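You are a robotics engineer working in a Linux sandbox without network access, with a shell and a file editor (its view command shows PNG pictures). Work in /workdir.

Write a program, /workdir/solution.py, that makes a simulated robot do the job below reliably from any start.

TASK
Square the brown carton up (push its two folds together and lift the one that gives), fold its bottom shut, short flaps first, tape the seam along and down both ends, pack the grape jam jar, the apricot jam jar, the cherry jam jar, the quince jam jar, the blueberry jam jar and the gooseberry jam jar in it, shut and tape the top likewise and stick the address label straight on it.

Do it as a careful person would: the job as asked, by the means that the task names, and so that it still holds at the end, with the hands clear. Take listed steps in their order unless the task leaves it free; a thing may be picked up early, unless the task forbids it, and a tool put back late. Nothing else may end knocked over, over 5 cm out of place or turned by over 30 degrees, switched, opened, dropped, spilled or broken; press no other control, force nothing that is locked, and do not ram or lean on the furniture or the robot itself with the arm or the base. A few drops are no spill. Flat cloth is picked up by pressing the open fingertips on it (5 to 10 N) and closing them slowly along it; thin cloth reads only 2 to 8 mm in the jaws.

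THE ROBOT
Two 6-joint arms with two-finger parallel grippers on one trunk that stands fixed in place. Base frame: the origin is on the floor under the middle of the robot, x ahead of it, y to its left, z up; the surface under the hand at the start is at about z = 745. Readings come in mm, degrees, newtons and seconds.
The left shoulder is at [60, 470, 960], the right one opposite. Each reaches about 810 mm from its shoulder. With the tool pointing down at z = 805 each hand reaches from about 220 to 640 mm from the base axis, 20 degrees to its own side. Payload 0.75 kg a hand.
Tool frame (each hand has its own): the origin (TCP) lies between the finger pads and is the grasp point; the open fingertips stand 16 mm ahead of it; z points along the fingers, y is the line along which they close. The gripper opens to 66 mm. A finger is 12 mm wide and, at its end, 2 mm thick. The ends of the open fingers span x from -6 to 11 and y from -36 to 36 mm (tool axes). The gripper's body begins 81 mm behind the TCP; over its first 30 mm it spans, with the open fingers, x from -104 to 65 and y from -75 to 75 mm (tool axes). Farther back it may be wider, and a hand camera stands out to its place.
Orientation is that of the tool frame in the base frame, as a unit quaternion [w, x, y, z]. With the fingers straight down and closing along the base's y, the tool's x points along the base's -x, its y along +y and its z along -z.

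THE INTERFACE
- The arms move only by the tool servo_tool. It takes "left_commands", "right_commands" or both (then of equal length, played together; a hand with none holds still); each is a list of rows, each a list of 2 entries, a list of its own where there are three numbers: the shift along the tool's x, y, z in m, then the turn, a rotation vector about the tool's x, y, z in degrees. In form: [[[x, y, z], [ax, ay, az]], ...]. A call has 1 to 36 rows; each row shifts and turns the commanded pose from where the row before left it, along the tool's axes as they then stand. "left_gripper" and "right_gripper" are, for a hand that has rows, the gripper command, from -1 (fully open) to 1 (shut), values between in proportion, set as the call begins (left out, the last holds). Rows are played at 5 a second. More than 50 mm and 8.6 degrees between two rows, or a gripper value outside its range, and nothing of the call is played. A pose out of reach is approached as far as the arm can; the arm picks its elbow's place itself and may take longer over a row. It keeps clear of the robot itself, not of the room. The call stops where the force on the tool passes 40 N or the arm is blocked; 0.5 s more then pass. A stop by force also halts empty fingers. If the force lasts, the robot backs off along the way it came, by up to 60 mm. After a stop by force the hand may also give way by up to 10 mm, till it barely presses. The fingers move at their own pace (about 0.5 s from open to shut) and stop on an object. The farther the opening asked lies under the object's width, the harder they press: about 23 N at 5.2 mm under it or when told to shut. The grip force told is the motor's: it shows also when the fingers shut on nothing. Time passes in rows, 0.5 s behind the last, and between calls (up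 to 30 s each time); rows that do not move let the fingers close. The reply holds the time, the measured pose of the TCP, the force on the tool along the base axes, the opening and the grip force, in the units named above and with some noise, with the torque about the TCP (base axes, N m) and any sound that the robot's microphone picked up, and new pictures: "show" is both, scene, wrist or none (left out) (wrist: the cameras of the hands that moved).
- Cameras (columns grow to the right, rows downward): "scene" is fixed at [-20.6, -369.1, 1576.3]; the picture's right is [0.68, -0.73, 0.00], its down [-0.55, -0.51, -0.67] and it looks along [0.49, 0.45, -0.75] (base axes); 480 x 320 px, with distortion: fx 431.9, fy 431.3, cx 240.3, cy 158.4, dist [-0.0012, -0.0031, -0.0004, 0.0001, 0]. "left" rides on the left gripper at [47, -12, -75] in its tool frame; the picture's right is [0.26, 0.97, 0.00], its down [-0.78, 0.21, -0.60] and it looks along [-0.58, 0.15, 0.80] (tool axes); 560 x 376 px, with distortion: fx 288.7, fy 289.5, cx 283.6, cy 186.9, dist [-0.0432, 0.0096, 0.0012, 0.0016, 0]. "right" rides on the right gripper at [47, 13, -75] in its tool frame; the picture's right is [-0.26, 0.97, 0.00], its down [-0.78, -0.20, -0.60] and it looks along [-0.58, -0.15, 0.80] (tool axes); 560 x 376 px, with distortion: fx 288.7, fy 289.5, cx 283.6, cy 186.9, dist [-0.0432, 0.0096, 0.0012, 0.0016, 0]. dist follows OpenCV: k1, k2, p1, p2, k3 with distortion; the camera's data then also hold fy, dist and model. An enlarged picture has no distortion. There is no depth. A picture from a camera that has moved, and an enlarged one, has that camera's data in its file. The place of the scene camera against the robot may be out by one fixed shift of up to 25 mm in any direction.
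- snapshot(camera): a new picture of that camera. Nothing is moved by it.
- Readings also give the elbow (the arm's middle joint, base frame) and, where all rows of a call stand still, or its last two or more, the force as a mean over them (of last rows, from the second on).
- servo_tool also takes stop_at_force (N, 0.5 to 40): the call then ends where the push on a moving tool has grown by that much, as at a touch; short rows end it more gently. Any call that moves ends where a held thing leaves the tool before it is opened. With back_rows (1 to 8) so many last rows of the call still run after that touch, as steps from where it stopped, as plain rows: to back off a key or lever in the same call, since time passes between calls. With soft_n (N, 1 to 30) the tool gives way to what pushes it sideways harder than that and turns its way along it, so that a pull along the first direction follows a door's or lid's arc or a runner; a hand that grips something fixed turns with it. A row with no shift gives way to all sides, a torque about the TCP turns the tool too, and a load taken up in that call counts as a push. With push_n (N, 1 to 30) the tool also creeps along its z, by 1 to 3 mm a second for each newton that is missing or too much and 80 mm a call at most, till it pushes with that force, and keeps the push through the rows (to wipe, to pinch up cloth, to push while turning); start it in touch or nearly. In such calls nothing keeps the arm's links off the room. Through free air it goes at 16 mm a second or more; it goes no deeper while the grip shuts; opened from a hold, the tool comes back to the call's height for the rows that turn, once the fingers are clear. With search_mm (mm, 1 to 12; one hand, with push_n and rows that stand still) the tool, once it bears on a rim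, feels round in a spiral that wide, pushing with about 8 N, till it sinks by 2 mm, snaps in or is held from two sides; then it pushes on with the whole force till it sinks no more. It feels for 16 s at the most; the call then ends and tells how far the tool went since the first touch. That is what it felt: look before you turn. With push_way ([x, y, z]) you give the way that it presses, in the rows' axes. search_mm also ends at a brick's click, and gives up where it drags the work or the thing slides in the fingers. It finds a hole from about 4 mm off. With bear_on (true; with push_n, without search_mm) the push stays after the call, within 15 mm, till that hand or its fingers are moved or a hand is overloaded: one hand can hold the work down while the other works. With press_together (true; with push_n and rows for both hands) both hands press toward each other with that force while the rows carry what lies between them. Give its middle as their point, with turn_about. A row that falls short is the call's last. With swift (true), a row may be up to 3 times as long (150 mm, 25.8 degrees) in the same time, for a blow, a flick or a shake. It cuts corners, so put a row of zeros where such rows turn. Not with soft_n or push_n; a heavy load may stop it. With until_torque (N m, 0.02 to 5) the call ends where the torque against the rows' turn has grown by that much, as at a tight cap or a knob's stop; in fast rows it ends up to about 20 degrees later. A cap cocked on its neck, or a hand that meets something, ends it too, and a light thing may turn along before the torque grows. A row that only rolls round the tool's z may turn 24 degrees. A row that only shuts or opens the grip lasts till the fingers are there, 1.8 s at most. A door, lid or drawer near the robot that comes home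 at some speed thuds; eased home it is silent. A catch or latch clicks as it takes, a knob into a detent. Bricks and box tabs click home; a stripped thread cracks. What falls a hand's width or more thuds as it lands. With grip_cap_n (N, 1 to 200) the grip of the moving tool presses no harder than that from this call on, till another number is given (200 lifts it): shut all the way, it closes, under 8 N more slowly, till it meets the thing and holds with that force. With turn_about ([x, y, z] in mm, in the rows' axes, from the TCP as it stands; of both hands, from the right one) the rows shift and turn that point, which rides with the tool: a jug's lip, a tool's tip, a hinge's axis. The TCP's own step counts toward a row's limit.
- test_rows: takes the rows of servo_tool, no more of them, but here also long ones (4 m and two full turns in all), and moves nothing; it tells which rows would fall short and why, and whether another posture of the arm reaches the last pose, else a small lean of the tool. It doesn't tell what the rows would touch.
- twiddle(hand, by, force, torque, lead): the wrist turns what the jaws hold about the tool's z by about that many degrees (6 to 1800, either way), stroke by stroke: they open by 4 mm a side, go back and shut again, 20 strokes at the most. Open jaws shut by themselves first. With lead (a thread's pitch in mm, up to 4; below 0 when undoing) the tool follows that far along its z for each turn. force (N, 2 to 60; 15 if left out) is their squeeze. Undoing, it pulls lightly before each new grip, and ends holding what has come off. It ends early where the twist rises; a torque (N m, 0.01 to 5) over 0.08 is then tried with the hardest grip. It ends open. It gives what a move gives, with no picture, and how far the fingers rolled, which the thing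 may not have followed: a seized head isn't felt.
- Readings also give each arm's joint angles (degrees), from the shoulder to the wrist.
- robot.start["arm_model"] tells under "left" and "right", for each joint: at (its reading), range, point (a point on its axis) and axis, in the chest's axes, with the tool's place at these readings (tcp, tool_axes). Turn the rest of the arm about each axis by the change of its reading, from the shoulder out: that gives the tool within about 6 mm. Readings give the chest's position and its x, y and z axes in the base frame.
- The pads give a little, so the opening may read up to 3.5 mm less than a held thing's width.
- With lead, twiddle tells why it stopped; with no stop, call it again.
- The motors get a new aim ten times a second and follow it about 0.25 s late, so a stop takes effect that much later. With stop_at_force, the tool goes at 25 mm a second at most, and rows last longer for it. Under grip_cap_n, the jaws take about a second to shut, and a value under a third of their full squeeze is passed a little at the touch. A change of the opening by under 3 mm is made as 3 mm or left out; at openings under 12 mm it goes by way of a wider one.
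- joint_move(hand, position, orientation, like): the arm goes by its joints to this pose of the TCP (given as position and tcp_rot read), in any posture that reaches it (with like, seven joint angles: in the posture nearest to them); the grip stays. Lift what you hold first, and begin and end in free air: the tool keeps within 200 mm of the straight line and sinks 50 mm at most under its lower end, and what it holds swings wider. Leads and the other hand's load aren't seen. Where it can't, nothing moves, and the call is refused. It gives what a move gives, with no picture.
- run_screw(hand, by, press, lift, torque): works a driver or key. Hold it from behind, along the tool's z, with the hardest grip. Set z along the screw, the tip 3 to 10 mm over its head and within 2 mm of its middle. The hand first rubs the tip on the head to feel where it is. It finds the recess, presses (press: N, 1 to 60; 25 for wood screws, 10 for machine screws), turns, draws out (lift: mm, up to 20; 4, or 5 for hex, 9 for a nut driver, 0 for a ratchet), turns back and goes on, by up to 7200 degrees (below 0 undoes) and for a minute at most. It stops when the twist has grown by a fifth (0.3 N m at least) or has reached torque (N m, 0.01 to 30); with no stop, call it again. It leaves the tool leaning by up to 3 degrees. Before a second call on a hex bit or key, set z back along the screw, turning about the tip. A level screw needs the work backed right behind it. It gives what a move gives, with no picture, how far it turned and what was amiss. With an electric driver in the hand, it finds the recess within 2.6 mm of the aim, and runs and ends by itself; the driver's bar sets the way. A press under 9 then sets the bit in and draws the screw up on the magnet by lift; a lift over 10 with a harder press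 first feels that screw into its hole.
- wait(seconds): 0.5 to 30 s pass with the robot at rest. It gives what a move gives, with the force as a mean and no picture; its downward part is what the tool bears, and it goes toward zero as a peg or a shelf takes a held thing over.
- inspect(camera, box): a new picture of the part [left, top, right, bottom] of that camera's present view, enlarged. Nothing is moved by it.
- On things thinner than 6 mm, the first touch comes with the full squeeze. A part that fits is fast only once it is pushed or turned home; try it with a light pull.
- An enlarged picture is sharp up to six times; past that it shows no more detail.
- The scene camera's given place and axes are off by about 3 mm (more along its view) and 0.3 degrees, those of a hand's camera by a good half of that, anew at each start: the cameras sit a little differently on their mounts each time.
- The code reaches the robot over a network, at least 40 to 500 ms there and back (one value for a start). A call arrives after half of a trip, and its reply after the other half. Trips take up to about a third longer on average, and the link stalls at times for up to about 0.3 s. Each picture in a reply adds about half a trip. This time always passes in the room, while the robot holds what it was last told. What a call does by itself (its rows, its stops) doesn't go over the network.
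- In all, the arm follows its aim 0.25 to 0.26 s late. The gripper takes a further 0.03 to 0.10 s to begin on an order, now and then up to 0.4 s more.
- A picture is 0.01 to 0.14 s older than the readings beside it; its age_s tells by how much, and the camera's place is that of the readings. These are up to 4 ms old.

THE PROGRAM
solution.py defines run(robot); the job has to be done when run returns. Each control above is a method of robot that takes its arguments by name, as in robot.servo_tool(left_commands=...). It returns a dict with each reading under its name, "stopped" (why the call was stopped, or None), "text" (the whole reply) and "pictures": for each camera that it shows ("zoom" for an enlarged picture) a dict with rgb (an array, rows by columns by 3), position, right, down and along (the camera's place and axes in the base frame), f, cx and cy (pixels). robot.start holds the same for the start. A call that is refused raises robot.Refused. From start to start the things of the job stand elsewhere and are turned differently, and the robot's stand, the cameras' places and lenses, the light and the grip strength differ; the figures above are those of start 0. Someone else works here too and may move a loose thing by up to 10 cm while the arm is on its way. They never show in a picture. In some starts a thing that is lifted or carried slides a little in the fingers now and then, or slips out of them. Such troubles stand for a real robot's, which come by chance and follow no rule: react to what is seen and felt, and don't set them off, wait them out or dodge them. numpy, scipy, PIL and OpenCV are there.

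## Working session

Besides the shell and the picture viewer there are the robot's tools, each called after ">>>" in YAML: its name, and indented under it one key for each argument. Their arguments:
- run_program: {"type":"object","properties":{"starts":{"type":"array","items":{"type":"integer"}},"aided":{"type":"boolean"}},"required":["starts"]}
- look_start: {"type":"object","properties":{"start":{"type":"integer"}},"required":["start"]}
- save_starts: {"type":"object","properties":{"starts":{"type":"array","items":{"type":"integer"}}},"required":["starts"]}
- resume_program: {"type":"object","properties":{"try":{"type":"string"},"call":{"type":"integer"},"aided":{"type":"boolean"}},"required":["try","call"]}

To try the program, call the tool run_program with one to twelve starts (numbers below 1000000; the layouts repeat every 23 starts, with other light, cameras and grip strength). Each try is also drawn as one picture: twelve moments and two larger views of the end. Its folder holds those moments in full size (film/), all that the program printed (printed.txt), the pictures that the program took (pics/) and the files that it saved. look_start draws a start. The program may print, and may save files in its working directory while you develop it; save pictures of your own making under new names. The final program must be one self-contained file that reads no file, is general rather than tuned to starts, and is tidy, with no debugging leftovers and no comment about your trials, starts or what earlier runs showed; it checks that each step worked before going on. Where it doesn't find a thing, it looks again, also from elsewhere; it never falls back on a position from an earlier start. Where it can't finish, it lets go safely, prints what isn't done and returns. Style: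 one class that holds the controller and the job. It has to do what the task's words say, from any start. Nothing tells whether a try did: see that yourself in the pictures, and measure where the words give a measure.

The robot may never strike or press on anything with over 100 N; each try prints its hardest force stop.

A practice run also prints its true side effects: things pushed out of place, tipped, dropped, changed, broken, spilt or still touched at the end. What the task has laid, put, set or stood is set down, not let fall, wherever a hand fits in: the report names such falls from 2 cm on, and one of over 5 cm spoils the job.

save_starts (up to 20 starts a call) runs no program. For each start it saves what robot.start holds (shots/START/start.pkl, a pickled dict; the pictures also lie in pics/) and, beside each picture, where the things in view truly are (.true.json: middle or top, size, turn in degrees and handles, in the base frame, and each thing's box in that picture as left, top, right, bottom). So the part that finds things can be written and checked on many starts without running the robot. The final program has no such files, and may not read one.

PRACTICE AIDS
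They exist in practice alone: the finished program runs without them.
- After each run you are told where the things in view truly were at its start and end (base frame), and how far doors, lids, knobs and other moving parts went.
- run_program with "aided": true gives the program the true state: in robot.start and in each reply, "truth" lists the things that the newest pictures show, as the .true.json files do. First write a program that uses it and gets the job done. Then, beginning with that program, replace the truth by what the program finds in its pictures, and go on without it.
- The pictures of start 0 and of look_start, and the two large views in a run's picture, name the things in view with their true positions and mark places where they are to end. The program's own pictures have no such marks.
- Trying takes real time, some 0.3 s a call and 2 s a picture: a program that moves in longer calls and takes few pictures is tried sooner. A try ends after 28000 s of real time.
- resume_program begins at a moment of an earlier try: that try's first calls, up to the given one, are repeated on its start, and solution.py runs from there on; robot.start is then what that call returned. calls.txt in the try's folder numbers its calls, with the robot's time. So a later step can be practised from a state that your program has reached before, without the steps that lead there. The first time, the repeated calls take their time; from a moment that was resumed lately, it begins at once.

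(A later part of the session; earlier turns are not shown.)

```bash
cd /workdir; cat p3_ctl.py
```

```text
class Packer:
    """The controller of both arms, the camera work and the job.

    Whatever goes wrong in a step raises RuntimeError; the step is then tried anew from a fresh look.
    """

    def __init__(self, robot):
        self.robot, self.last = robot, robot.start
        self.arm = dict(AS_READ)
        self.errors = {hand: np.zeros(14) for hand in HANDS}
        self.load = {hand: NO_LOAD for hand in HANDS}
        self.command, self.q, self.slack, self.push = {}, {}, {}, {}
        self.things = {"unseen": [block((0, -900, 0), (900, 900, TABLE + 110)),
                                  block((0, -320, 0), (20, 320, 400), vec(590, 0, TABLE), rot(EY, 20))]}
        self.tint = {hand: np.zeros(2) for hand in HANDS}
        self.places, self.doubts, self.way_back = {}, {}, {}
        self.box, self.gun_home, self.seat, self.swerve = None, None, GRASP, 0
        self.heard, self.strips = "", [0, 0]
        for hand in HANDS:
            self.resync(hand)

    # ------------------------------------------------------------------ arm control

    def call(self, tool, **arguments):
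        reply = getattr(self.robot, tool)(**arguments)
        if "left_position" in reply:
            self.last = reply
        self.heard += str(reply.get("heard", ""))
        return reply

    def read_pose(self, hand):
        w, x, y, z = self.last[hand + "_tcp_rot"]
        return vec(*self.last[hand + "_position"]), Rotation.from_quat([x, y, z, w]).as_matrix()

    def read_joints(self, hand):
        q = np.delete(vec(*self.last[hand + "_joint angles"]), 2)
        exact = ik(AS_READ[hand], self.read_pose(hand), q)
        return q if exact is None or abs(exact - q).max() > 1 else exact

    def measured(self, hand):
        """Where the tool truly is."""
        return fk(self.arm[hand], self.read_joints(hand) + self.errors[hand][:6])

    def aim(self, hand):
        """Where the tool was last meant to be."""
        return fk(self.arm[hand], self.q[hand])

    def lag(self, hand, spot=TIP):
        """How far a point of the tool is from where it was meant to be."""
        (p, R), (p0, R0) = self.measured(hand), self.aim(hand)
        return p + R @ spot - p0 - R0 @ spot

    def resync(self, hand):
        """Take the present pose as the commanded one, as the robot does after a stop."""
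        self.command[hand] = self.read_pose(hand)
        self.q[hand] = self.read_joints(hand) + self.errors[hand][:6]
        self.slack[hand], self.push[hand] = np.zeros(6), np.r_[0, 0, 0, TIP]

    def release(self, hand):
        """Note that the hand holds nothing any more."""
        self.load[hand] = NO_LOAD
        self.way_back.pop(hand, None)

    def motor_pose(self, hand):
        """The pose to command so that the soft joints come to their aim against gravity, friction and the push."""
        give = sag(self.arm[hand], self.q[hand], self.load[hand], self.push[hand])
        drag = (FRICTION + FRICTION_OF_LOAD * abs(give)) * self.slack[hand]
        return fk(AS_READ[hand], self.q[hand] - give + drag - self.errors[hand][:6])

    def check(self, reply, hands):
        short = [hand for hand in hands if f"{hand} hand out of reach" in reply["text"]]
        for hand in HANDS if reply["stopped"] else short:
            self.resync(hand)
        for hand in hands:
            if f"({hand} hand): the held thing left" in (reply["stopped"] or ""):
                self.release(hand)
        if reply["stopped"] or short:
            raise RuntimeError(reply["stopped"] or f"the {short[0]} hand fell short")

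    def play(self, paths, grips=None, pushes=None, **options):
        """Move the hands through their lists of poses together, and let them come to rest.

        On the way each hand's push goes over to the one given: a force and, if not the fingertips, its place.
        """
        count, plans = max(len(poses) for poses in paths.values()), {}
        for hand, poses in paths.items():
            angles = follow(self.arm[hand], poses, self.q[hand])
            if angles is None or margin(angles - self.errors[hand][:6]) < 1.5:
                raise RuntimeError(f"the {hand} hand can't reach its place")
            angles = [self.q[hand], *angles] + [angles[-1]] * (count + 2 - len(poses))
            slack, old, plans[hand] = self.slack[hand], self.push[hand], []
            new = np.r_[(pushes or {}).get(hand, old), TIP][:6]
            for k, (before, q) in enumerate(zip(angles, angles[1:])):
                slack = np.clip(slack + (q - before) / 0.15, -1, 1)
                plans[hand].append((q, slack, old + (new - old) * min(1, (k + 1) / count)))
            plans[hand].append((angles[-1], np.zeros(6), new))
        for first in range(0, count + 3, 36):
            arguments = dict(options)
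            for hand, plan in plans.items():
                rows = arguments[hand + "_commands"] = []
                for self.q[hand], self.slack[hand], self.push[hand] in plan[first:first + 36]:
                    (p0, R0), (p, R) = self.command[hand], self.motor_pose(hand)
                    share = 1 / max(1, np.linalg.norm(p - p0) / 49, np.linalg.norm(rotvec(R0.T @ R)) / 8.5)
                    shift, turn = share * (p - p0), share * rotvec(R0.T @ R)
                    rows.append([(shift @ R0 / 1000).tolist(), turn.tolist()])
                    self.command[hand] = p0 + shift, R0 @ rot(turn)
                if hand in (grips or {}):
                    arguments[hand + "_gripper"] = float(1 - np.clip(grips[hand], 0, 66) / 33)
            self.check(self.call("servo_tool", **arguments), paths)

    def move(self, hand, *waypoints, step=20.0, turn=6.0, about=TIP, grip=None, push=None, **options):
        poses = line(self.aim(hand), waypoints or [self.aim(hand)] * 2, step, turn, about)
        self.play({hand: poses}, None if grip is None else {hand: grip},
                  None if push is None else {hand: np.r_[push, about]}, **options)

    def move_both(self, makers, *keys, step=12.0, grip=None, pushes=None):
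        """Both hands go in step through the poses that their makers give for the keys."""
        paths = {hand: [self.aim(hand)] for hand in HANDS}
        for key in keys:
            legs = {hand: line(paths[hand][-1], [makers[hand](*key)], step) for hand in HANDS}
            count = max(len(leg) for leg in legs.values())
            for hand, leg in legs.items():
                (p0, R0), (p, R) = paths[hand][-1], leg[-1]
                paths[hand] += [tips_at((p0 + R0 @ TIP) * (1 - t) + (p + R @ TIP) * t, R0 @ rot(rotvec(R0.T @ R), t))
                                for t in np.arange(1, count + 1) / count]
        self.play({hand: poses[1:] for hand, poses in paths.items()},
                  None if grip is None else dict.fromkeys(HANDS, grip), pushes)

    def shift(self, hand, by, **options):
        self.move(hand, moved(self.aim(hand), by), **options)

    def grip(self, hand, width, **options):
        self.move(hand, grip=width, **options)
        return self.last[hand + "_gripper_width"]

    def settle(self, hand, within=1.2):
        """In free air, close up on the aim."""
        for _ in range(4):
            if np.linalg.norm(self.lag(hand)) < within:
                return
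            error = self.q[hand] - self.read_joints(hand) - self.errors[hand][:6]
            self.slack[hand] = np.sign(error) * (abs(error) * LEVERS > within / 4)
            self.play({hand: [self.aim(hand)]})

    def bear(self, hand, force, spot=TIP, most=12.0):
        """Press with the force, and tell how far from the aim the surface was met; the aim goes there."""
        way, total = unit(force), 0.0
        self.move(hand, push=force, about=spot)
        for _ in range(3):
            further = np.clip(total + self.lag(hand, spot) @ way, -most, most) - total
            if abs(further) < 1.5:
                break
            self.shift(hand, further * way, step=3)
            total += further
        return total * way

    def glide(self, hand, q):
        """Take a load gently to these joint angles, if the wrist needn't go straight on the way."""
        start = self.q[hand]
        if not self.load[hand][0] or min(start[4] * np.sign(q[4]), abs(q[4])) < 12:
            return False
        shares = (1 - cos(np.linspace(0, 180, 4 + int((abs(q - start) * LEVERS).max() / 13)))) / 2
        self.play({hand: [fk(self.arm[hand], start + share * (q - start)) for share in shares[1:]]})
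        return True

    def swing(self, hand, q):
        """Go straight to these joint angles, by the joints."""
        before = self.q[hand]
        self.q[hand], self.slack[hand], self.push[hand] = q, np.zeros(6), np.r_[0, 0, 0, TIP]
        position, axes = self.motor_pose(hand)
        x, y, z, w = Rotation.from_matrix(axes).as_quat().tolist()
        try:
            reply = self.call("joint_move", hand=hand, position=position.tolist(), orientation=[w, x, y, z],
                              like=np.insert(q - self.errors[hand][:6], 2, 0).tolist())
        except self.robot.Refused:
            self.q[hand] = before
            return False
        self.command[hand] = position, axes
        self.check(reply, [hand])
        if abs(self.read_joints(hand) + self.errors[hand][:6] - q).max() > 15:
            self.q[hand] = ik(self.arm[hand], self.aim(hand), self.read_joints(hand))
            raise RuntimeError(f"the {hand} arm came into another posture")
        return True

    # ------------------------------------------------------------------ planning

    def fixed(self, *but):
        """Blocks round everything on the table but the carton and the things named."""
        return [PLATFORM] + [b for name, blocks in self.things.items() if name not in but for b in blocks]

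    def other_arm(self, hand):
        other = HANDS[hand == "left"]
        return arm_blocks(self.arm[other], self.q[other])

    def around(self, hand):
        """Blocks round all that a hand has to keep clear of on its way."""
        return self.fixed() + self.other_arm(hand) + ([] if self.box is None else plates(self.box))

    def suits(self, hand, poses, blocks=None, width=66.0, q=None):
        """How well a path suits the arm (below 0: not at all), and its joint angles in the best posture."""
        arm = self.arm[hand]
        if any(ik(arm, pose) is None for pose in poses):
            return -999.0, None
        poses = line(poses[0], poses, 35, 12)
        firsts = [ik(arm, poses[0], flip=flip) for flip in (0, 1)] if q is None else [q]
        angles = max((follow(arm, poses, first) for first in firsts), key=comfort)
        value, blocks = comfort(angles), self.fixed() if blocks is None else blocks
        if value > -15 and blocks:
            value = min(value, min(clearance(arm, q, blocks, width) for q in angles) - 3)
        return value, angles

    def choose(self, hand, maker, options, keys, blocks=None, width=66.0):
        """The maker of poses bound to the option that suits the arm at the keys, and how well it does."""
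        def score(option):
            return self.suits(hand, [maker(*option, *key) for key in keys], blocks, width)[0]

        option, value = best(options, score)
        self.note("choose", hand, round(value), option)
        return partial(maker, *option or ()), value

    def plan(self, hand, *arguments, **options):
        maker, value = self.choose(hand, *arguments, **options)
        if value < -8:
            raise RuntimeError(f"the {hand} hand has no room")
        return maker

    def room(self, hand, q, blocks):
        """The distance of the arm and its load from the blocks."""
        room, points = clearance(self.arm[hand], q, blocks), self.load[hand][2]
        if len(points):
            p, R = fk(self.arm[hand], q)
            room = min(room, gaps(p + points @ R.T, blocks).min())
        return room

    def route(self, hand, goal, wide=30):
        """Joint angles by way of which the arm gets to the goal through free air, if it can with so wide a berth."""
        arm, start = self.arm[hand], self.q[hand]
        blocks = self.around(hand) + [TABLE_TOP]
        ends = [(q, self.room(hand, q, blocks)) for q in (start, goal)]

        def free(a, b):
            return all(self.room(hand, q, blocks) >= min(wide, *[room - 3 + abs(q - end).max() / 2 for end, room in ends])
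                       for q in np.linspace(a, b, 3 + int(abs(b - a).max() / 3))[1:-1])

        def exits(q):
            pose = fk(arm, q)
            ways = [ik(arm, moved(backed(pose, back), up * EZ), q)
                    for up, back in ((70, 0), (50, 50), (0, 80), (150, 0), (130, 80))]
            return [[]] + [[way] for way in ways if margin(way) > 6 and free(q, way)]

        if free(start, goal):
            return [goal]
        random = np.random.default_rng(0)
        pairs = sorted(product(exits(start), exits(goal)), key=lambda pair: len(pair[0] + pair[1]))
        for attempt in range(len(pairs) + 400):
            (out, back), between = pairs[attempt % len(pairs)], []
            if attempt >= len(pairs):
                share = random.random(6) if attempt % 2 else random.random()
                q = start + (goal - start) * share + random.normal([0, -15, -10, 0, 0, 0], [15, 15, 15, 20, 20, 20])
                if margin(q) < 8 or abs(q[4]) < 12 or q[2] < 30 or self.room(hand, q, blocks) < wide:
                    continue
                between = [q]
            legs = (out or [start]) + between + (back or [goal])
            if all(free(a, b) for a, b in zip(legs, legs[1:])):
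                return out + between + back + [goal]
        if wide > 6:
            return self.route(hand, goal, wide - 12)
        raise RuntimeError(f"the {hand} arm finds no free way")

    def go(self, hand, *poses):
        """Travel through free air to the first pose, in the posture that suits all of them best."""
        value, angles = self.suits(hand, poses, [])
        if value < -10:
            raise RuntimeError(f"the {hand} hand can't reach its place")
        legs = self.route(hand, angles[0])
        while legs:
            if self.glide(hand, legs[0]) or self.swing(hand, legs[0]):
                legs.pop(0)
            elif abs(legs[0] - self.q[hand]).max() > 8:
                legs.insert(0, (legs[0] + self.q[hand]) / 2)
            else:
                raise RuntimeError(f"the {hand} arm finds no free way")

    def go_both(self, makers, keys):
        for hand in HANDS:
            self.go(hand, *[makers[hand](*key) for key in keys])

    def park(self, hand):
        """Take the hand aside, to where its camera overlooks the middle of the table."""
        pose = looking(hand, vec(350, 0, TABLE + 80), 78 * SIDE[hand], 45, 520)
        if np.linalg.norm(self.aim(hand)[0] - pose[0]) > 20:
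            self.go(hand, pose)
        if self.last[hand + "_gripper_width"] < 60:
            self.grip(hand, 66)
```

```bash
cd /workdir; cat p4_vis.py; cat dev2.py
```

```text
    # ------------------------------------------------------------------ cameras

    def view(self, hand):
        """A new picture of a hand's camera, with the camera put where it truly is."""
        picture = self.call("snapshot", camera=hand)["pictures"][hand]
        axes = Rotation.from_matrix(np.c_[picture["right"], picture["down"], picture["along"]]).as_matrix()
        p, R = self.read_pose(hand)
        view = {key: picture[key] for key in ("rgb", "f", "fy", "cx", "cy", "dist")}
        view.update(hand=hand, q=self.read_joints(hand), in_tool=((picture["position"] - p) @ R, R.T @ axes),
                    tool=self.measured(hand), arm=self.other_arm(hand), tint=self.tint[hand],
                    clear=clear_of_fingers(picture["rgb"]))
        view["C"], view["R"] = camera_pose(view, self.errors[hand])
        return view

    def survey(self):
        """Pictures of the whole table from both hands, in varied postures."""
        stations = [(350, 420, 1070, 0, 15, 0), (420, 560, 1080, 75, 8, 0), (340, 240, 1060, 25, 15, 0),
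                    (330, 190, 1050, 95, 0, 0), (250, 310, 960, 110, 30, -40), (430, 140, 920, 0, -20, -30),
                    (290, 20, 1030, -10, 40, 50), (400, 40, 980, -80, 40, 50), (280, 290, 1040, -30, 40, 30)]
        views = []
        for hand in HANDS:
            self.park(hand)
        for hand, s in SIDE.items():
            for x, y, z, yaw, pitch, roll in stations:
                self.go(hand, (vec(x, -s * y, z), down(s * yaw, pitch, s * roll)))
                views.append(self.view(hand))
            self.park(hand)
        return views

    def calibrate(self, views, pairs, rays, blocks=()):
        """Find the errors of both arms and their cameras that make all views agree.

        The marks that the pairs of rays go to lie on the table or on top of the blocks.
        """
        spread = np.tile([2, 0.4, 0.4, 3, 3, 3, 1.8, 1.8, 1.8, 0.18, 0.18, 0.18, 0.2, 0.2], 2)

        def on_table(x):
            errors = dict(zip(HANDS, x.reshape(2, -1)))
            C, R = (np.array(a)[pairs] for a in zip(*[camera_pose(view, errors[view["hand"]]) for view in views]))
            ways = np.einsum("nkij,nkj->nki", R, rays)
            ways /= -ways[..., 2:]
            return C + ways * (C[..., 2:] - TABLE), ways

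        def misfit(x):
            gap, parallax = (a[:, 0, :2] - a[:, 1, :2] for a in on_table(x))
            return (gap - heights[:, None] * parallax).ravel()

        x, heights = np.concatenate([self.errors[hand] for hand in HANDS]), np.zeros(len(pairs))
        places, ways = on_table(x)
        for height in np.arange(0, 78, 0.5) if blocks else ():
            heights[gaps((places - height * ways).mean(1), blocks) <= 0.25] = height
        for scale in (4, 2, 1.5, 1, 1, 1, 1) if blocks else (30, 15, 8, 5, 4, 3, 3):
            r = misfit(x)
            J = np.array([misfit(x + d) - r for d in np.eye(len(x)) * 1e-3]).T / 1e-3
            weighted = J.T * (0.1 / (scale**2 + (r * r).reshape(-1, 2).sum(1).repeat(2)))
            x = x - np.linalg.solve(weighted @ J + np.diag(spread**-2), weighted @ r + x / spread**2)
        self.note("calibrated", len(pairs), np.median(abs(misfit(x))).round(2), x.reshape(2, -1).round(2).tolist())
        if blocks and np.median(abs(misfit(x))) > 1.2:
            raise RuntimeError("the pictures don't agree")
        for hand, errors in zip(HANDS, x.reshape(2, -1)):
            self.q[hand] = self.q[hand] + (errors - self.errors[hand])[:6]
            self.errors[hand], self.arm[hand] = errors, arm_at(hand, errors[12:])
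        for view in views:
            view["C"], view["R"] = camera_pose(view, self.errors[view["hand"]])

    def look(self, hand, target, yaw, rises=(60, 70, 50), distances=(340, 300, 400)):
        """A view of the target from about this direction, as near to it as suits the arm."""
        options = [(target, yaw + turn, rise, distance) for turn in (0, 20, -20, 40, -40, 70, -70)
                   for distance in distances for rise in rises]
        self.go(hand, self.plan(hand, partial(looking, hand), options, [()], self.around(hand))())
        if self.last[hand + "_gripper_width"] < 60:
            self.grip(hand, 66)
        return self.view(hand)

    def put(self, name, place):
        self.places[name], self.things[name] = place, bulk(name, place)

    def sight(self, name, views, guess, span, turns=(0,), spread=(10, 10, 6), lead=None):
        """Search the views for a thing round the guess, and tell whether it was found."""
        taken = [place for other, place in self.places.items() if other != name and {name, other} <= set(JARS)]
        place, support = locate(views, *LOOKS[name], guess, spread, span, turns, lead=lead, taken=taken)
        self.note_sight(name, place, support)
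        if borne_out(support) > 0.33:
            self.put(name, place)
        return borne_out(support) > 0.33

    def sight_all(self, views):
        """Search the survey for all things, each in its part of the table; lids least like the card come first."""
        self.places, missing = {}, []
        for name in sorted(JARS, key=lambda name: -abs(HUES[name][0] - HUES["apricot"][0])):
            guess = np.mean([*self.places.values()] or [vec(440, 330, LID_LEVEL)], 0)
            if not self.sight(name, views, guess, 290 - 25 * len(self.places), spread=(10, 10, 0)):
                missing.append(name)
        missing += [name for name, x, y, span, turns in (("tape gun", 330, -450, 200, range(-40, 41, 8)),
                                                         ("label", 480, -260, 200, range(-60, 61, 10)))
                    if not self.sight(name, [view for view in views if view["hand"] == "right"], vec(x, y, 0), span, turns)]
        if missing:
            raise RuntimeError("not to be seen: " + ", ".join(missing))
        jars = np.array([self.places[name][:2] for name in JARS])
        guess = vec(*np.median(jars, 0), yaw_of(np.linalg.svd(jars - jars.mean(0))[2][0]))
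        if not self.sight("board", views, guess, 40, range(-30, 31, 10)):
            self.put("board", guess)
        if not self.sight("leaflet", views[::2], vec(630, 0, 0), 120, range(-24, 25, 6), (20, 20, 8)):
            self.put("leaflet", vec(590, 0, 0))
        flat, _ = locate(views[2::3] + views[6::9], "card", plates, carton(400, 0, 0, 90, 2), FLAT_SPREAD, 170,
                         range(-90, 90, 8))
        self.box = max((flat, changed(flat, yaw=wrap(flat[2] + 180))), key=partial(slots_in, views))

    def find_things(self):
        """Survey the table, calibrate the arms on its grain, and find everything on it."""
        views = self.survey()
        marks = common_marks(views)
        self.calibrate(views, *marks)
        for hand in HANDS:
            self.tint[hand][:] = table_tint([view for view in views if view["hand"] == hand])
        self.sight_all(views)
        self.calibrate(views, *marks, self.fixed("tape gun", "leaflet", "unseen")[1:] + plates(self.box))
        self.sight_all(views)
        self.things.pop("unseen", None)
        self.find_carton()

    def find(self, hand, name, yaw, aside=(0, 0, 0), **options):
        """Look at a thing, and from elsewhere too, until it is seen twice at one place."""
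        views = []
        for turn, span, turned in ((0, 110, 32), (50, 110, 32), (-50, 160, 64), (0, 220, 96), (50, 220, 96)):
            before, turns = self.places[name], (0,) if name in JARS else range(-turned, turned + 1, 8)
            views.append(self.look(hand, vec(*before[:2], TABLE + 60) + aside, yaw + turn, **options))
            if self.sight(name, views[-2:], before, span, turns, lead=1) and abs(self.places[name] - before).max() < 7:
                return
        raise RuntimeError(f"the {name} isn't to be seen")

    def find_carton(self, *guesses, hands=HANDS):
        """Look at the carton, which should be near one of these states; if it isn't, search for it."""
        guesses = guesses or [self.box]
        self.box = guesses[0]
        for hand in hands:
            self.park(hand)
        views, others = [self.view(hand) for hand in hands], self.fixed("leaflet")[1:]
        found = fit_carton(views, guesses, others)
        if borne_out(found[1]) < 0.55 or abs(found[0] - self.box)[:2].max() > 45:
            self.box = found[0]
            for hand in hands:
                views.append(self.look(hand, carton_pose(self.box)[0], 45 * SIDE[hand], (55, 45), (450, 400)))
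                self.park(hand)
            found = fit_carton(views, [found[0], *guesses], others)
        if borne_out(found[1]) < 0.52:
            found = likeliest([found, fit_carton(views, postures(found[0]), others, 170, range(-180, 180, 10))], 15)
        self.note_box(views, guesses, *found)
        if borne_out(found[1]) < 0.38:
            self.box = guesses[0]
            raise RuntimeError("the carton isn't to be seen")
        self.box = plainest(found[0])
        if self.box[4] < 15:
            ways = [changed(self.box, yaw=wrap(self.box[2] + turn)) for turn in (0, 180)]
            self.box = max(ways, key=lambda way: slots_in(views, way) + 0.1 * cos(way[2] - guesses[0][2]))

    def check_place(self, name, before, place, support, least=0.37, within=7):
        """Have a thing looked for that doesn't seem to be at its place, unless it has just been found there again."""
        doubted = self.doubts.pop(name, before + 99)
        if abs(place - before)[:3].max() < within and (support - least).sum() > -0.5:
            return place
        if abs(doubted - before)[:3].max() < 5:
            return before
        self.doubts[name] = before
        raise RuntimeError(f"the {name} isn't where it was")

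    def confirm(self, *hands):
        """Just before a touch: the carton's state, if it is still where it was seen."""
        views, flat = [self.view(hand) for hand in hands or HANDS], self.box[4] <= 15
        spread = FLAT_SPREAD if flat else carton_spread(self.box)
        found = locate(views, "card", plates, self.box, spread, 110, (0, -12, 12), self.fixed("leaflet")[1:], 8)
        self.note_box(views, [self.box], *found)
        return self.check_place("carton", self.box, *found, 0.25, 13 if flat else 7)

    def confirm_thing(self, hand, name):
        """Likewise for another thing."""
        found = fit([self.view(hand)], *LOOKS[name], self.places[name], (5, 5, 0.5) if name in JARS else (2, 2, 2))
        self.note_sight(name, *found)
        return self.check_place(name, self.places[name], *found)


from scipy.optimize import least_squares
import resource, pickle, traceback, copy, time, os, sys
np.set_printoptions(precision=1, suppress=True, linewidth=250)
WALLS = ('front', 'right', 'back', 'left')
def short(t): return t['name'].replace('brown carton ', '').replace(' jam jar', '')
def true_tube(T):
    """middle, axes (u, n, w) and skew from truth parts"""
    def res(x):
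        K = rot(x[3:6]); u, n, w = K.T; s = u*cos(x[6]) + n*sin(x[6]); A = x[:3] - 100*u - 70*s
        P = [A, A+200*u, A+200*u+140*s, A+140*s, A]; o = []
        for k, name in enumerate(WALLS):
            d = unit(P[k+1]-P[k]); m = np.cross(w, d); c = (P[k]+P[k+1])/2 - 1.75*m
            t = T.get('brown carton' if k == 0 else name+' wall')
            if t: o += list(c - t['centre'])
            if t and k: o += list(30*(w - t['axis'])) + [2*((180-x[6] if k == 2 else x[6]) - t['now'])]
            for e, sg in (('bottom', 1), ('top', -1)):
                t = T.get(f'{name} {e} flap')
                if t:
                    pv = c + sg*HINGE[k % 2]*w
                    o += list(pv - t['pivot']) + list(.5*(pv + 35.5*(sg*w*cos(t['now']) + m*sin(t['now'])) - t['centre'])) + list(30*(-sg*d - t['axis']))
        return np.array(o)
    if len(res(np.zeros(7))) < 15: return None
    for v in ([90,0,0], [0,0,0], [180,0,0], [-90,0,0], [0,0,120], [0,170,0], [60,60,60]):
        s = least_squares(res, np.r_[350, 0, 800, v, 60], max_nfev=60)
        if np.sqrt(np.mean(s.fun**2)) < 1.5: return s.x[:3], rot(s.x[3:6]), s.x[6]
def true_state(T, guess):
    fit = true_tube(T)
    if fit is None: return None
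    M, K, th = fit; G = rot(EZ, guess[2]) @ rot(EX, guess[3]); out = []
    for S, order, flip in (((1,1,1), (0,1,2,3), 0), ((-1,-1,1), (2,3,0,1), 0), ((1,-1,-1), (2,1,0,3), 1), ((-1,1,-1), (0,3,2,1), 1)):
        A = K*S; yaw = yaw_of(A[:, 0]); roll = np.degrees(np.arctan2(A[2, 1], A[2, 2]))
        fl = [T.get(f'{WALLS[k]} {e} flap', {}).get('now', guess[5+4*i+j]) for i, e in enumerate(('top', 'bottom') if flip else ('bottom', 'top')) for j, k in enumerate(order)]
        out.append((np.trace(G.T @ A), vec(*M[:2], guess[2]+wrap(yaw-guess[2]), roll, 180-th if flip else th, *fl), M[2], np.degrees(np.arcsin(A[2, 0]))))
    return max(out, key=lambda o: o[0])[1:]
def fmt(s): return ' '.join(f'{x:.0f}' for x in s[:2]) + ' y%.1f r%.0f k%.1f [' % tuple(s[2:5]) + ' '.join(f'{x:.0f}' for x in s[5:9]) + '|' + ' '.join(f'{x:.0f}' for x in s[9:]) + ']'
class Dev(Packer):
    SKIP = ('robot', 'last', 'f', 'LOG', 'ST', 'n', 'DATA', 'fresh', 't0', 'last_view', 'troubles', 'stage', 'surveyed', 'way_back')
    def __init__(s, robot):
        s.f = open('log.txt', 'w'); s.LOG = []; s.ST = {}; s.n = 0; s.T = {}; s.fresh = {}; s.DATA = []; s.stage = ''; s.quiet = 0; s.troubles = 0; s.t0 = time.time()
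        s.dry = getattr(robot, 'dry', False) is True
        super().__init__(robot); s.absorb(robot.start)
        if 'RESUME' in globals() and not s.dry:
            s.n, S = pickle.load(open('/workdir/runs/'+RESUME[0]+'/st.pkl', 'rb'))[RESUME[1]]; s.__dict__.update(S)
            if 'AT' in globals():
                s.n = AT[0]; s.box = carton(*AT[1])
                for h in HANDS: s.resync(h)
                s.find_carton()
    def absorb(s, r):
        if r.get('truth') is not None and r.get('pictures'):
            s.fresh = {short(t): t for t in r['truth']}
            for n, t in s.fresh.items():
                if n in s.T and (n in JARS or n in ('red tape gun', 'label feeder', 'jam jar board', 'jam parcel leaflet')) and not s.way_back and t['centre'][2] < 790 and s.T[n]['centre'][2] < 790 and np.linalg.norm(vec(*t['centre'])-s.T[n]['centre']) > 8: s.note('MOVED', n, s.T[n]['centre'], t['centre'], s.T[n].get('yaw'), t.get('yaw'), 'call', s.n)
            s.T.update(s.fresh)
    def mark(s, name):
        s.ST[name] = (s.n, copy.deepcopy({k: v for k, v in s.__dict__.items() if k not in s.SKIP and not callable(v)}))
        pickle.dump(s.ST, open('st.pkl', 'wb')); s.note('MARK', name, 'call', s.n, 't%.0f' % s.last['t'], 'cpu%.0f' % time.process_time(), 'mb%d' % (resource.getrusage(0).ru_maxrss/1024))
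    def note(s, *a):
        if str(a[0]) != 'choose' or not s.quiet: print(*a, file=s.f, flush=True)
    def opening(s, *a):
        s.quiet += 1; r = super().opening(*a); s.quiet -= 1; return r
    def choose(s, *a, **k):
        s.quiet += 1; r = super().choose(*a, **k); s.quiet -= 1; return r
    def plan(s, hand, *a, **k):
        maker, value = s.choose(hand, *a, **k)
        if value < 8: s.note('  PLAN', hand, sys._getframe(1).f_code.co_name, round(value), [x for x in maker.args if np.ndim(x) == 0])
        if value < -8: raise RuntimeError(f"the {hand} hand has no room")
        return maker
    def call(s, tool, **a):
        r = super().call(tool, **a); s.n += 1; s.absorb(r)
        if tool in ('servo_tool', 'joint_move') and not s.dry:
            hands = [h for h in HANDS if h+'_commands' in a or a.get('hand') == h]
            o = f"{s.n} {sys._getframe(1).f_code.co_name[0]}{s.where()}"
            for h in hands: o += f" |{h[0]} {s.measured(h)[0].round()} e{s.lag(h).round(1)} F{np.array(r[h+'_ft_force']).round()} w{r[h+'_gripper_width']:.0f}"
            if r.get('stopped'): o += ' STOP ' + r['stopped'][:130]
            if 'out of reach' in r['text']: o += ' TEXT ' + r['text'][r['text'].find('out of reach')-20:][:260].replace('\n', ' ')
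            if r.get('heard'): o += ' HEARD ' + str(r['heard'])
            s.note('.' + ' '.join(o.replace('. ', ' ').replace('.]', ']').replace('-0 ', '0 ').replace('-0]', '0]').split()).replace('[ ', '['))
        return r
    def where(s):
        f = sys._getframe(2)
        while f.f_code.co_name in ('play', 'move', 'swing', 'go', 'shift', 'grip', 'move_both', 'go_both', 'call', 'roll'): f = f.f_back
        return f' {f.f_code.co_name}:{f.f_lineno}'
    def view(s, hand):
        if s.dry: return {'hand': hand}
        v = super().view(hand); v['truth'] = s.fresh; v['n'] = s.n; v['arms'] = {h: (s.arm[h], s.read_joints(h)+s.errors[h][:6], s.last[h+'_gripper_width']) for h in HANDS}
        s.last_view = v; return v
    def scene(s):
        s.call('snapshot', camera='scene'); return s.fresh
    def keep(s, kind, views, **k):
        s.DATA.append(dict(kind=kind, stage=s.stage, n=s.n, views=[{**{k: x for k, x in v.items() if k not in ('colour', 'likeness')}, 'rgb': cv2.imencode('.png', v['rgb'])[1], 'clear': None} for v in views], things=copy.deepcopy(s.things), **k))
    def truth_of(s, views):
        T = {}
        for v in views: T.update(v['truth'])
        return T
    def aided(s): return s.robot.start.get('truth') is not None or bool(s.T)
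    def note_box(s, views, guesses, x, support):
        true = None; by = sys._getframe(1).f_code.co_name
        if s.aided(): true = true_state({**s.scene(), **s.truth_of(views)}, x); true = true and true[0]
        s.keep('carton', views, guesses=list(guesses), true=true, by=by, found=x)
        e = '' if true is None else ' err ' + ' '.join('%.0f' % v for v in (x-true)[:9])
        bad = true is not None and (abs(x-true)[:5].max() > 6 or abs(x-true)[5:9].max() > 12) or borne_out(support) < 0.55
        s.note('  BOX' if by == 'find_carton' else '  CONF' if bad else '.conf', fmt(x), '%.2f/%d' % (borne_out(support), len(support)) + (e if bad or by == 'find_carton' else ''))
    def note_views(s, kind, views): s.keep(kind, views, box=s.box)
    def note_sight(s, name, x, support):
        t = s.T.get({'tape gun': 'red tape gun', 'label': 'address label'}.get(name, name)); e = ''
        if t and name not in ('board', 'leaflet'):
            true = vec(*t['handles'][0][:2], t['yaw']) if name == 'tape gun' else vec(*t['centre'][:2], t['yaw']+90 if name == 'label' else t['centre'][2]+28.5)
            e = 'err ' + ' '.join('%.0f' % v for v in x-true)
        by = sys._getframe(2).f_code.co_name; quiet = by in ('sight_all', '<listcomp>') or (borne_out(support) > .5 and (not e or abs(x-true).max() < 7))
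        if by not in ('sight_all', '<listcomp>'): s.keep('sight', [s.last_view], name=name, found=x, true=t, by=by)
        s.note('.see' if quiet else '  SEE', by, name, ' '.join('%.0f' % v for v in x), '%.2f/%d' % (borne_out(support), len(support)), e)
    def note_seat(s, seat, support):
        s.keep('seat', [s.last_view], found=seat); g = s.aided() and s.scene().get('red tape gun'); e = ''
        if g:
            p, R = s.measured('right'); H = (vec(*g['handles'][0])-p) @ R; d = down(0, -34) @ ((vec(*g['centre'])-p) @ R - H)
            pitch = 34 + np.degrees(np.arctan2(-d[2], d[0])); e = 'true %s %.1f' % ((-down(0, -pitch) @ H).round(), pitch)
        s.note('  seat', seat, '%.2f' % borne_out(support), e)
    def note_trouble(s, e):
        s.note('TROUBLE', '/'.join(f'{x.name}:{x.lineno}' for x in traceback.extract_tb(e.__traceback__)[1:][-4:]), str(e)[:150], 'call', s.n); s.note_state()
        s.troubles += 1
        if s.troubles >= globals().get('MAXTROUBLE', 8): raise KeyError('enough')
    def note_state(s):
        if not s.aided() or s.box is None: return
        t = true_state(s.scene(), s.box); s.note('.state' if sys._getframe(1).f_code.co_name != 'note_trouble' else '  state', 'none' if t is None else fmt(t[0]) + ' z%.0f p%.0f' % (t[1]-TABLE, t[2]))
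    def survey(s):
        views = super().survey(); s.surveyed = views; return views
    def find_things(s):
        try: super().find_things()
        finally: s.keep('survey', s.__dict__.pop('surveyed', []), errors=copy.deepcopy(s.errors), true=dict(s.T))
    def note_roller(s, top, u):
        g = s.aided() and s.scene().get('red tape gun')
        if not g: return
        grasp = seat_of(s.seat)
        H, C = vec(*g['handles'][0]), vec(*g['centre']); p, R = s.measured('right'); Z = R @ grasp[1].T @ EZ; d = unit(C-H); Z = unit(Z-d*(d@Z))
        X = rot(Z, -10.4) @ d; P = C + 141.5*X - 51*np.cross(Z, X); A = np.c_[u, np.cross(EZ, u), EZ]; P0 = p + R @ grasp[1].T @ (ROLLER - grasp[0])
        t = true_state(s.fresh, s.box); T = top if t is None else vec(*t[0][:2], t[1]+50.25)
        s.note('.   roller', ((P-T) @ A).round(), 'vs model', ((P-P0) @ A).round(), 'box', ((T-top) @ A).round())
    def note_jars(s):
        if not s.aided(): return
        s.view('left'); M, u, w = s.upright()
        s.note('.jars', *[f"{n[:3]}{((vec(*t['centre'])-vec(*M[:2], TABLE)) @ np.c_[u, w, EZ]).round().astype(int).tolist()}t{t['tilt']}" for n, t in s.fresh.items() if n in JARS and np.linalg.norm(t['centre']-M) < 110])
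    def note_label(s, place, support):
        M, u, w = s.upright(); s.keep('label', [s.last_view], box=s.box, found=place)
        o = ('  label', ((vec(*place[:2], 0)-M) @ np.c_[u, w]).round(), round(place[2]-s.box[2]), '%.2f' % borne_out(support))
        if s.aided():
            s.scene(); L = s.T['address label']
            o += ('true', ((vec(*L['centre'])-M) @ np.c_[u, w, EZ]).round(), 'yaw', round(wrap(L['yaw']+90-s.box[2])), 'tilt', L['tilt'], L['foot_top_z'])
        s.note(*o)
    def steps(s):
        steps = list(enumerate(super().steps()))
        if 'RESUME' in globals():
            first = RESUME[1]
            if isinstance(first, str): first = 2 if first == 'shut1' else 10; steps[first] = (first, ('tape', lambda e=first == 2, once=[1]: (once and once.pop() and s.tape_end(e), s.close_end(e))))
            steps = steps[first:]
        def wrapped(k, name, step):
            if s.stage != name: s.stage = name; s.note('==', k, name); s.mark(k)
            if k >= globals().get('UNTIL', 99): raise KeyError('until')
            step()
        return [(name, partial(wrapped, k, name, step)) for k, (name, step) in steps]
def run(robot):
    b = Dev(robot)
    try: b.work(); b.note('END t%.0f calls %d real %.0f cpu %.0f' % (b.last['t'], b.n, time.time()-b.t0, time.process_time()))
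    except Exception as e: b.note('EXC', '/'.join(f'{x.name}:{x.lineno}' for x in traceback.extract_tb(e.__traceback__)[2:]), repr(e)); print('EXC', b.stage, repr(e))
    pickle.dump(b.DATA, open('data.pkl', 'wb'))
    return b
```

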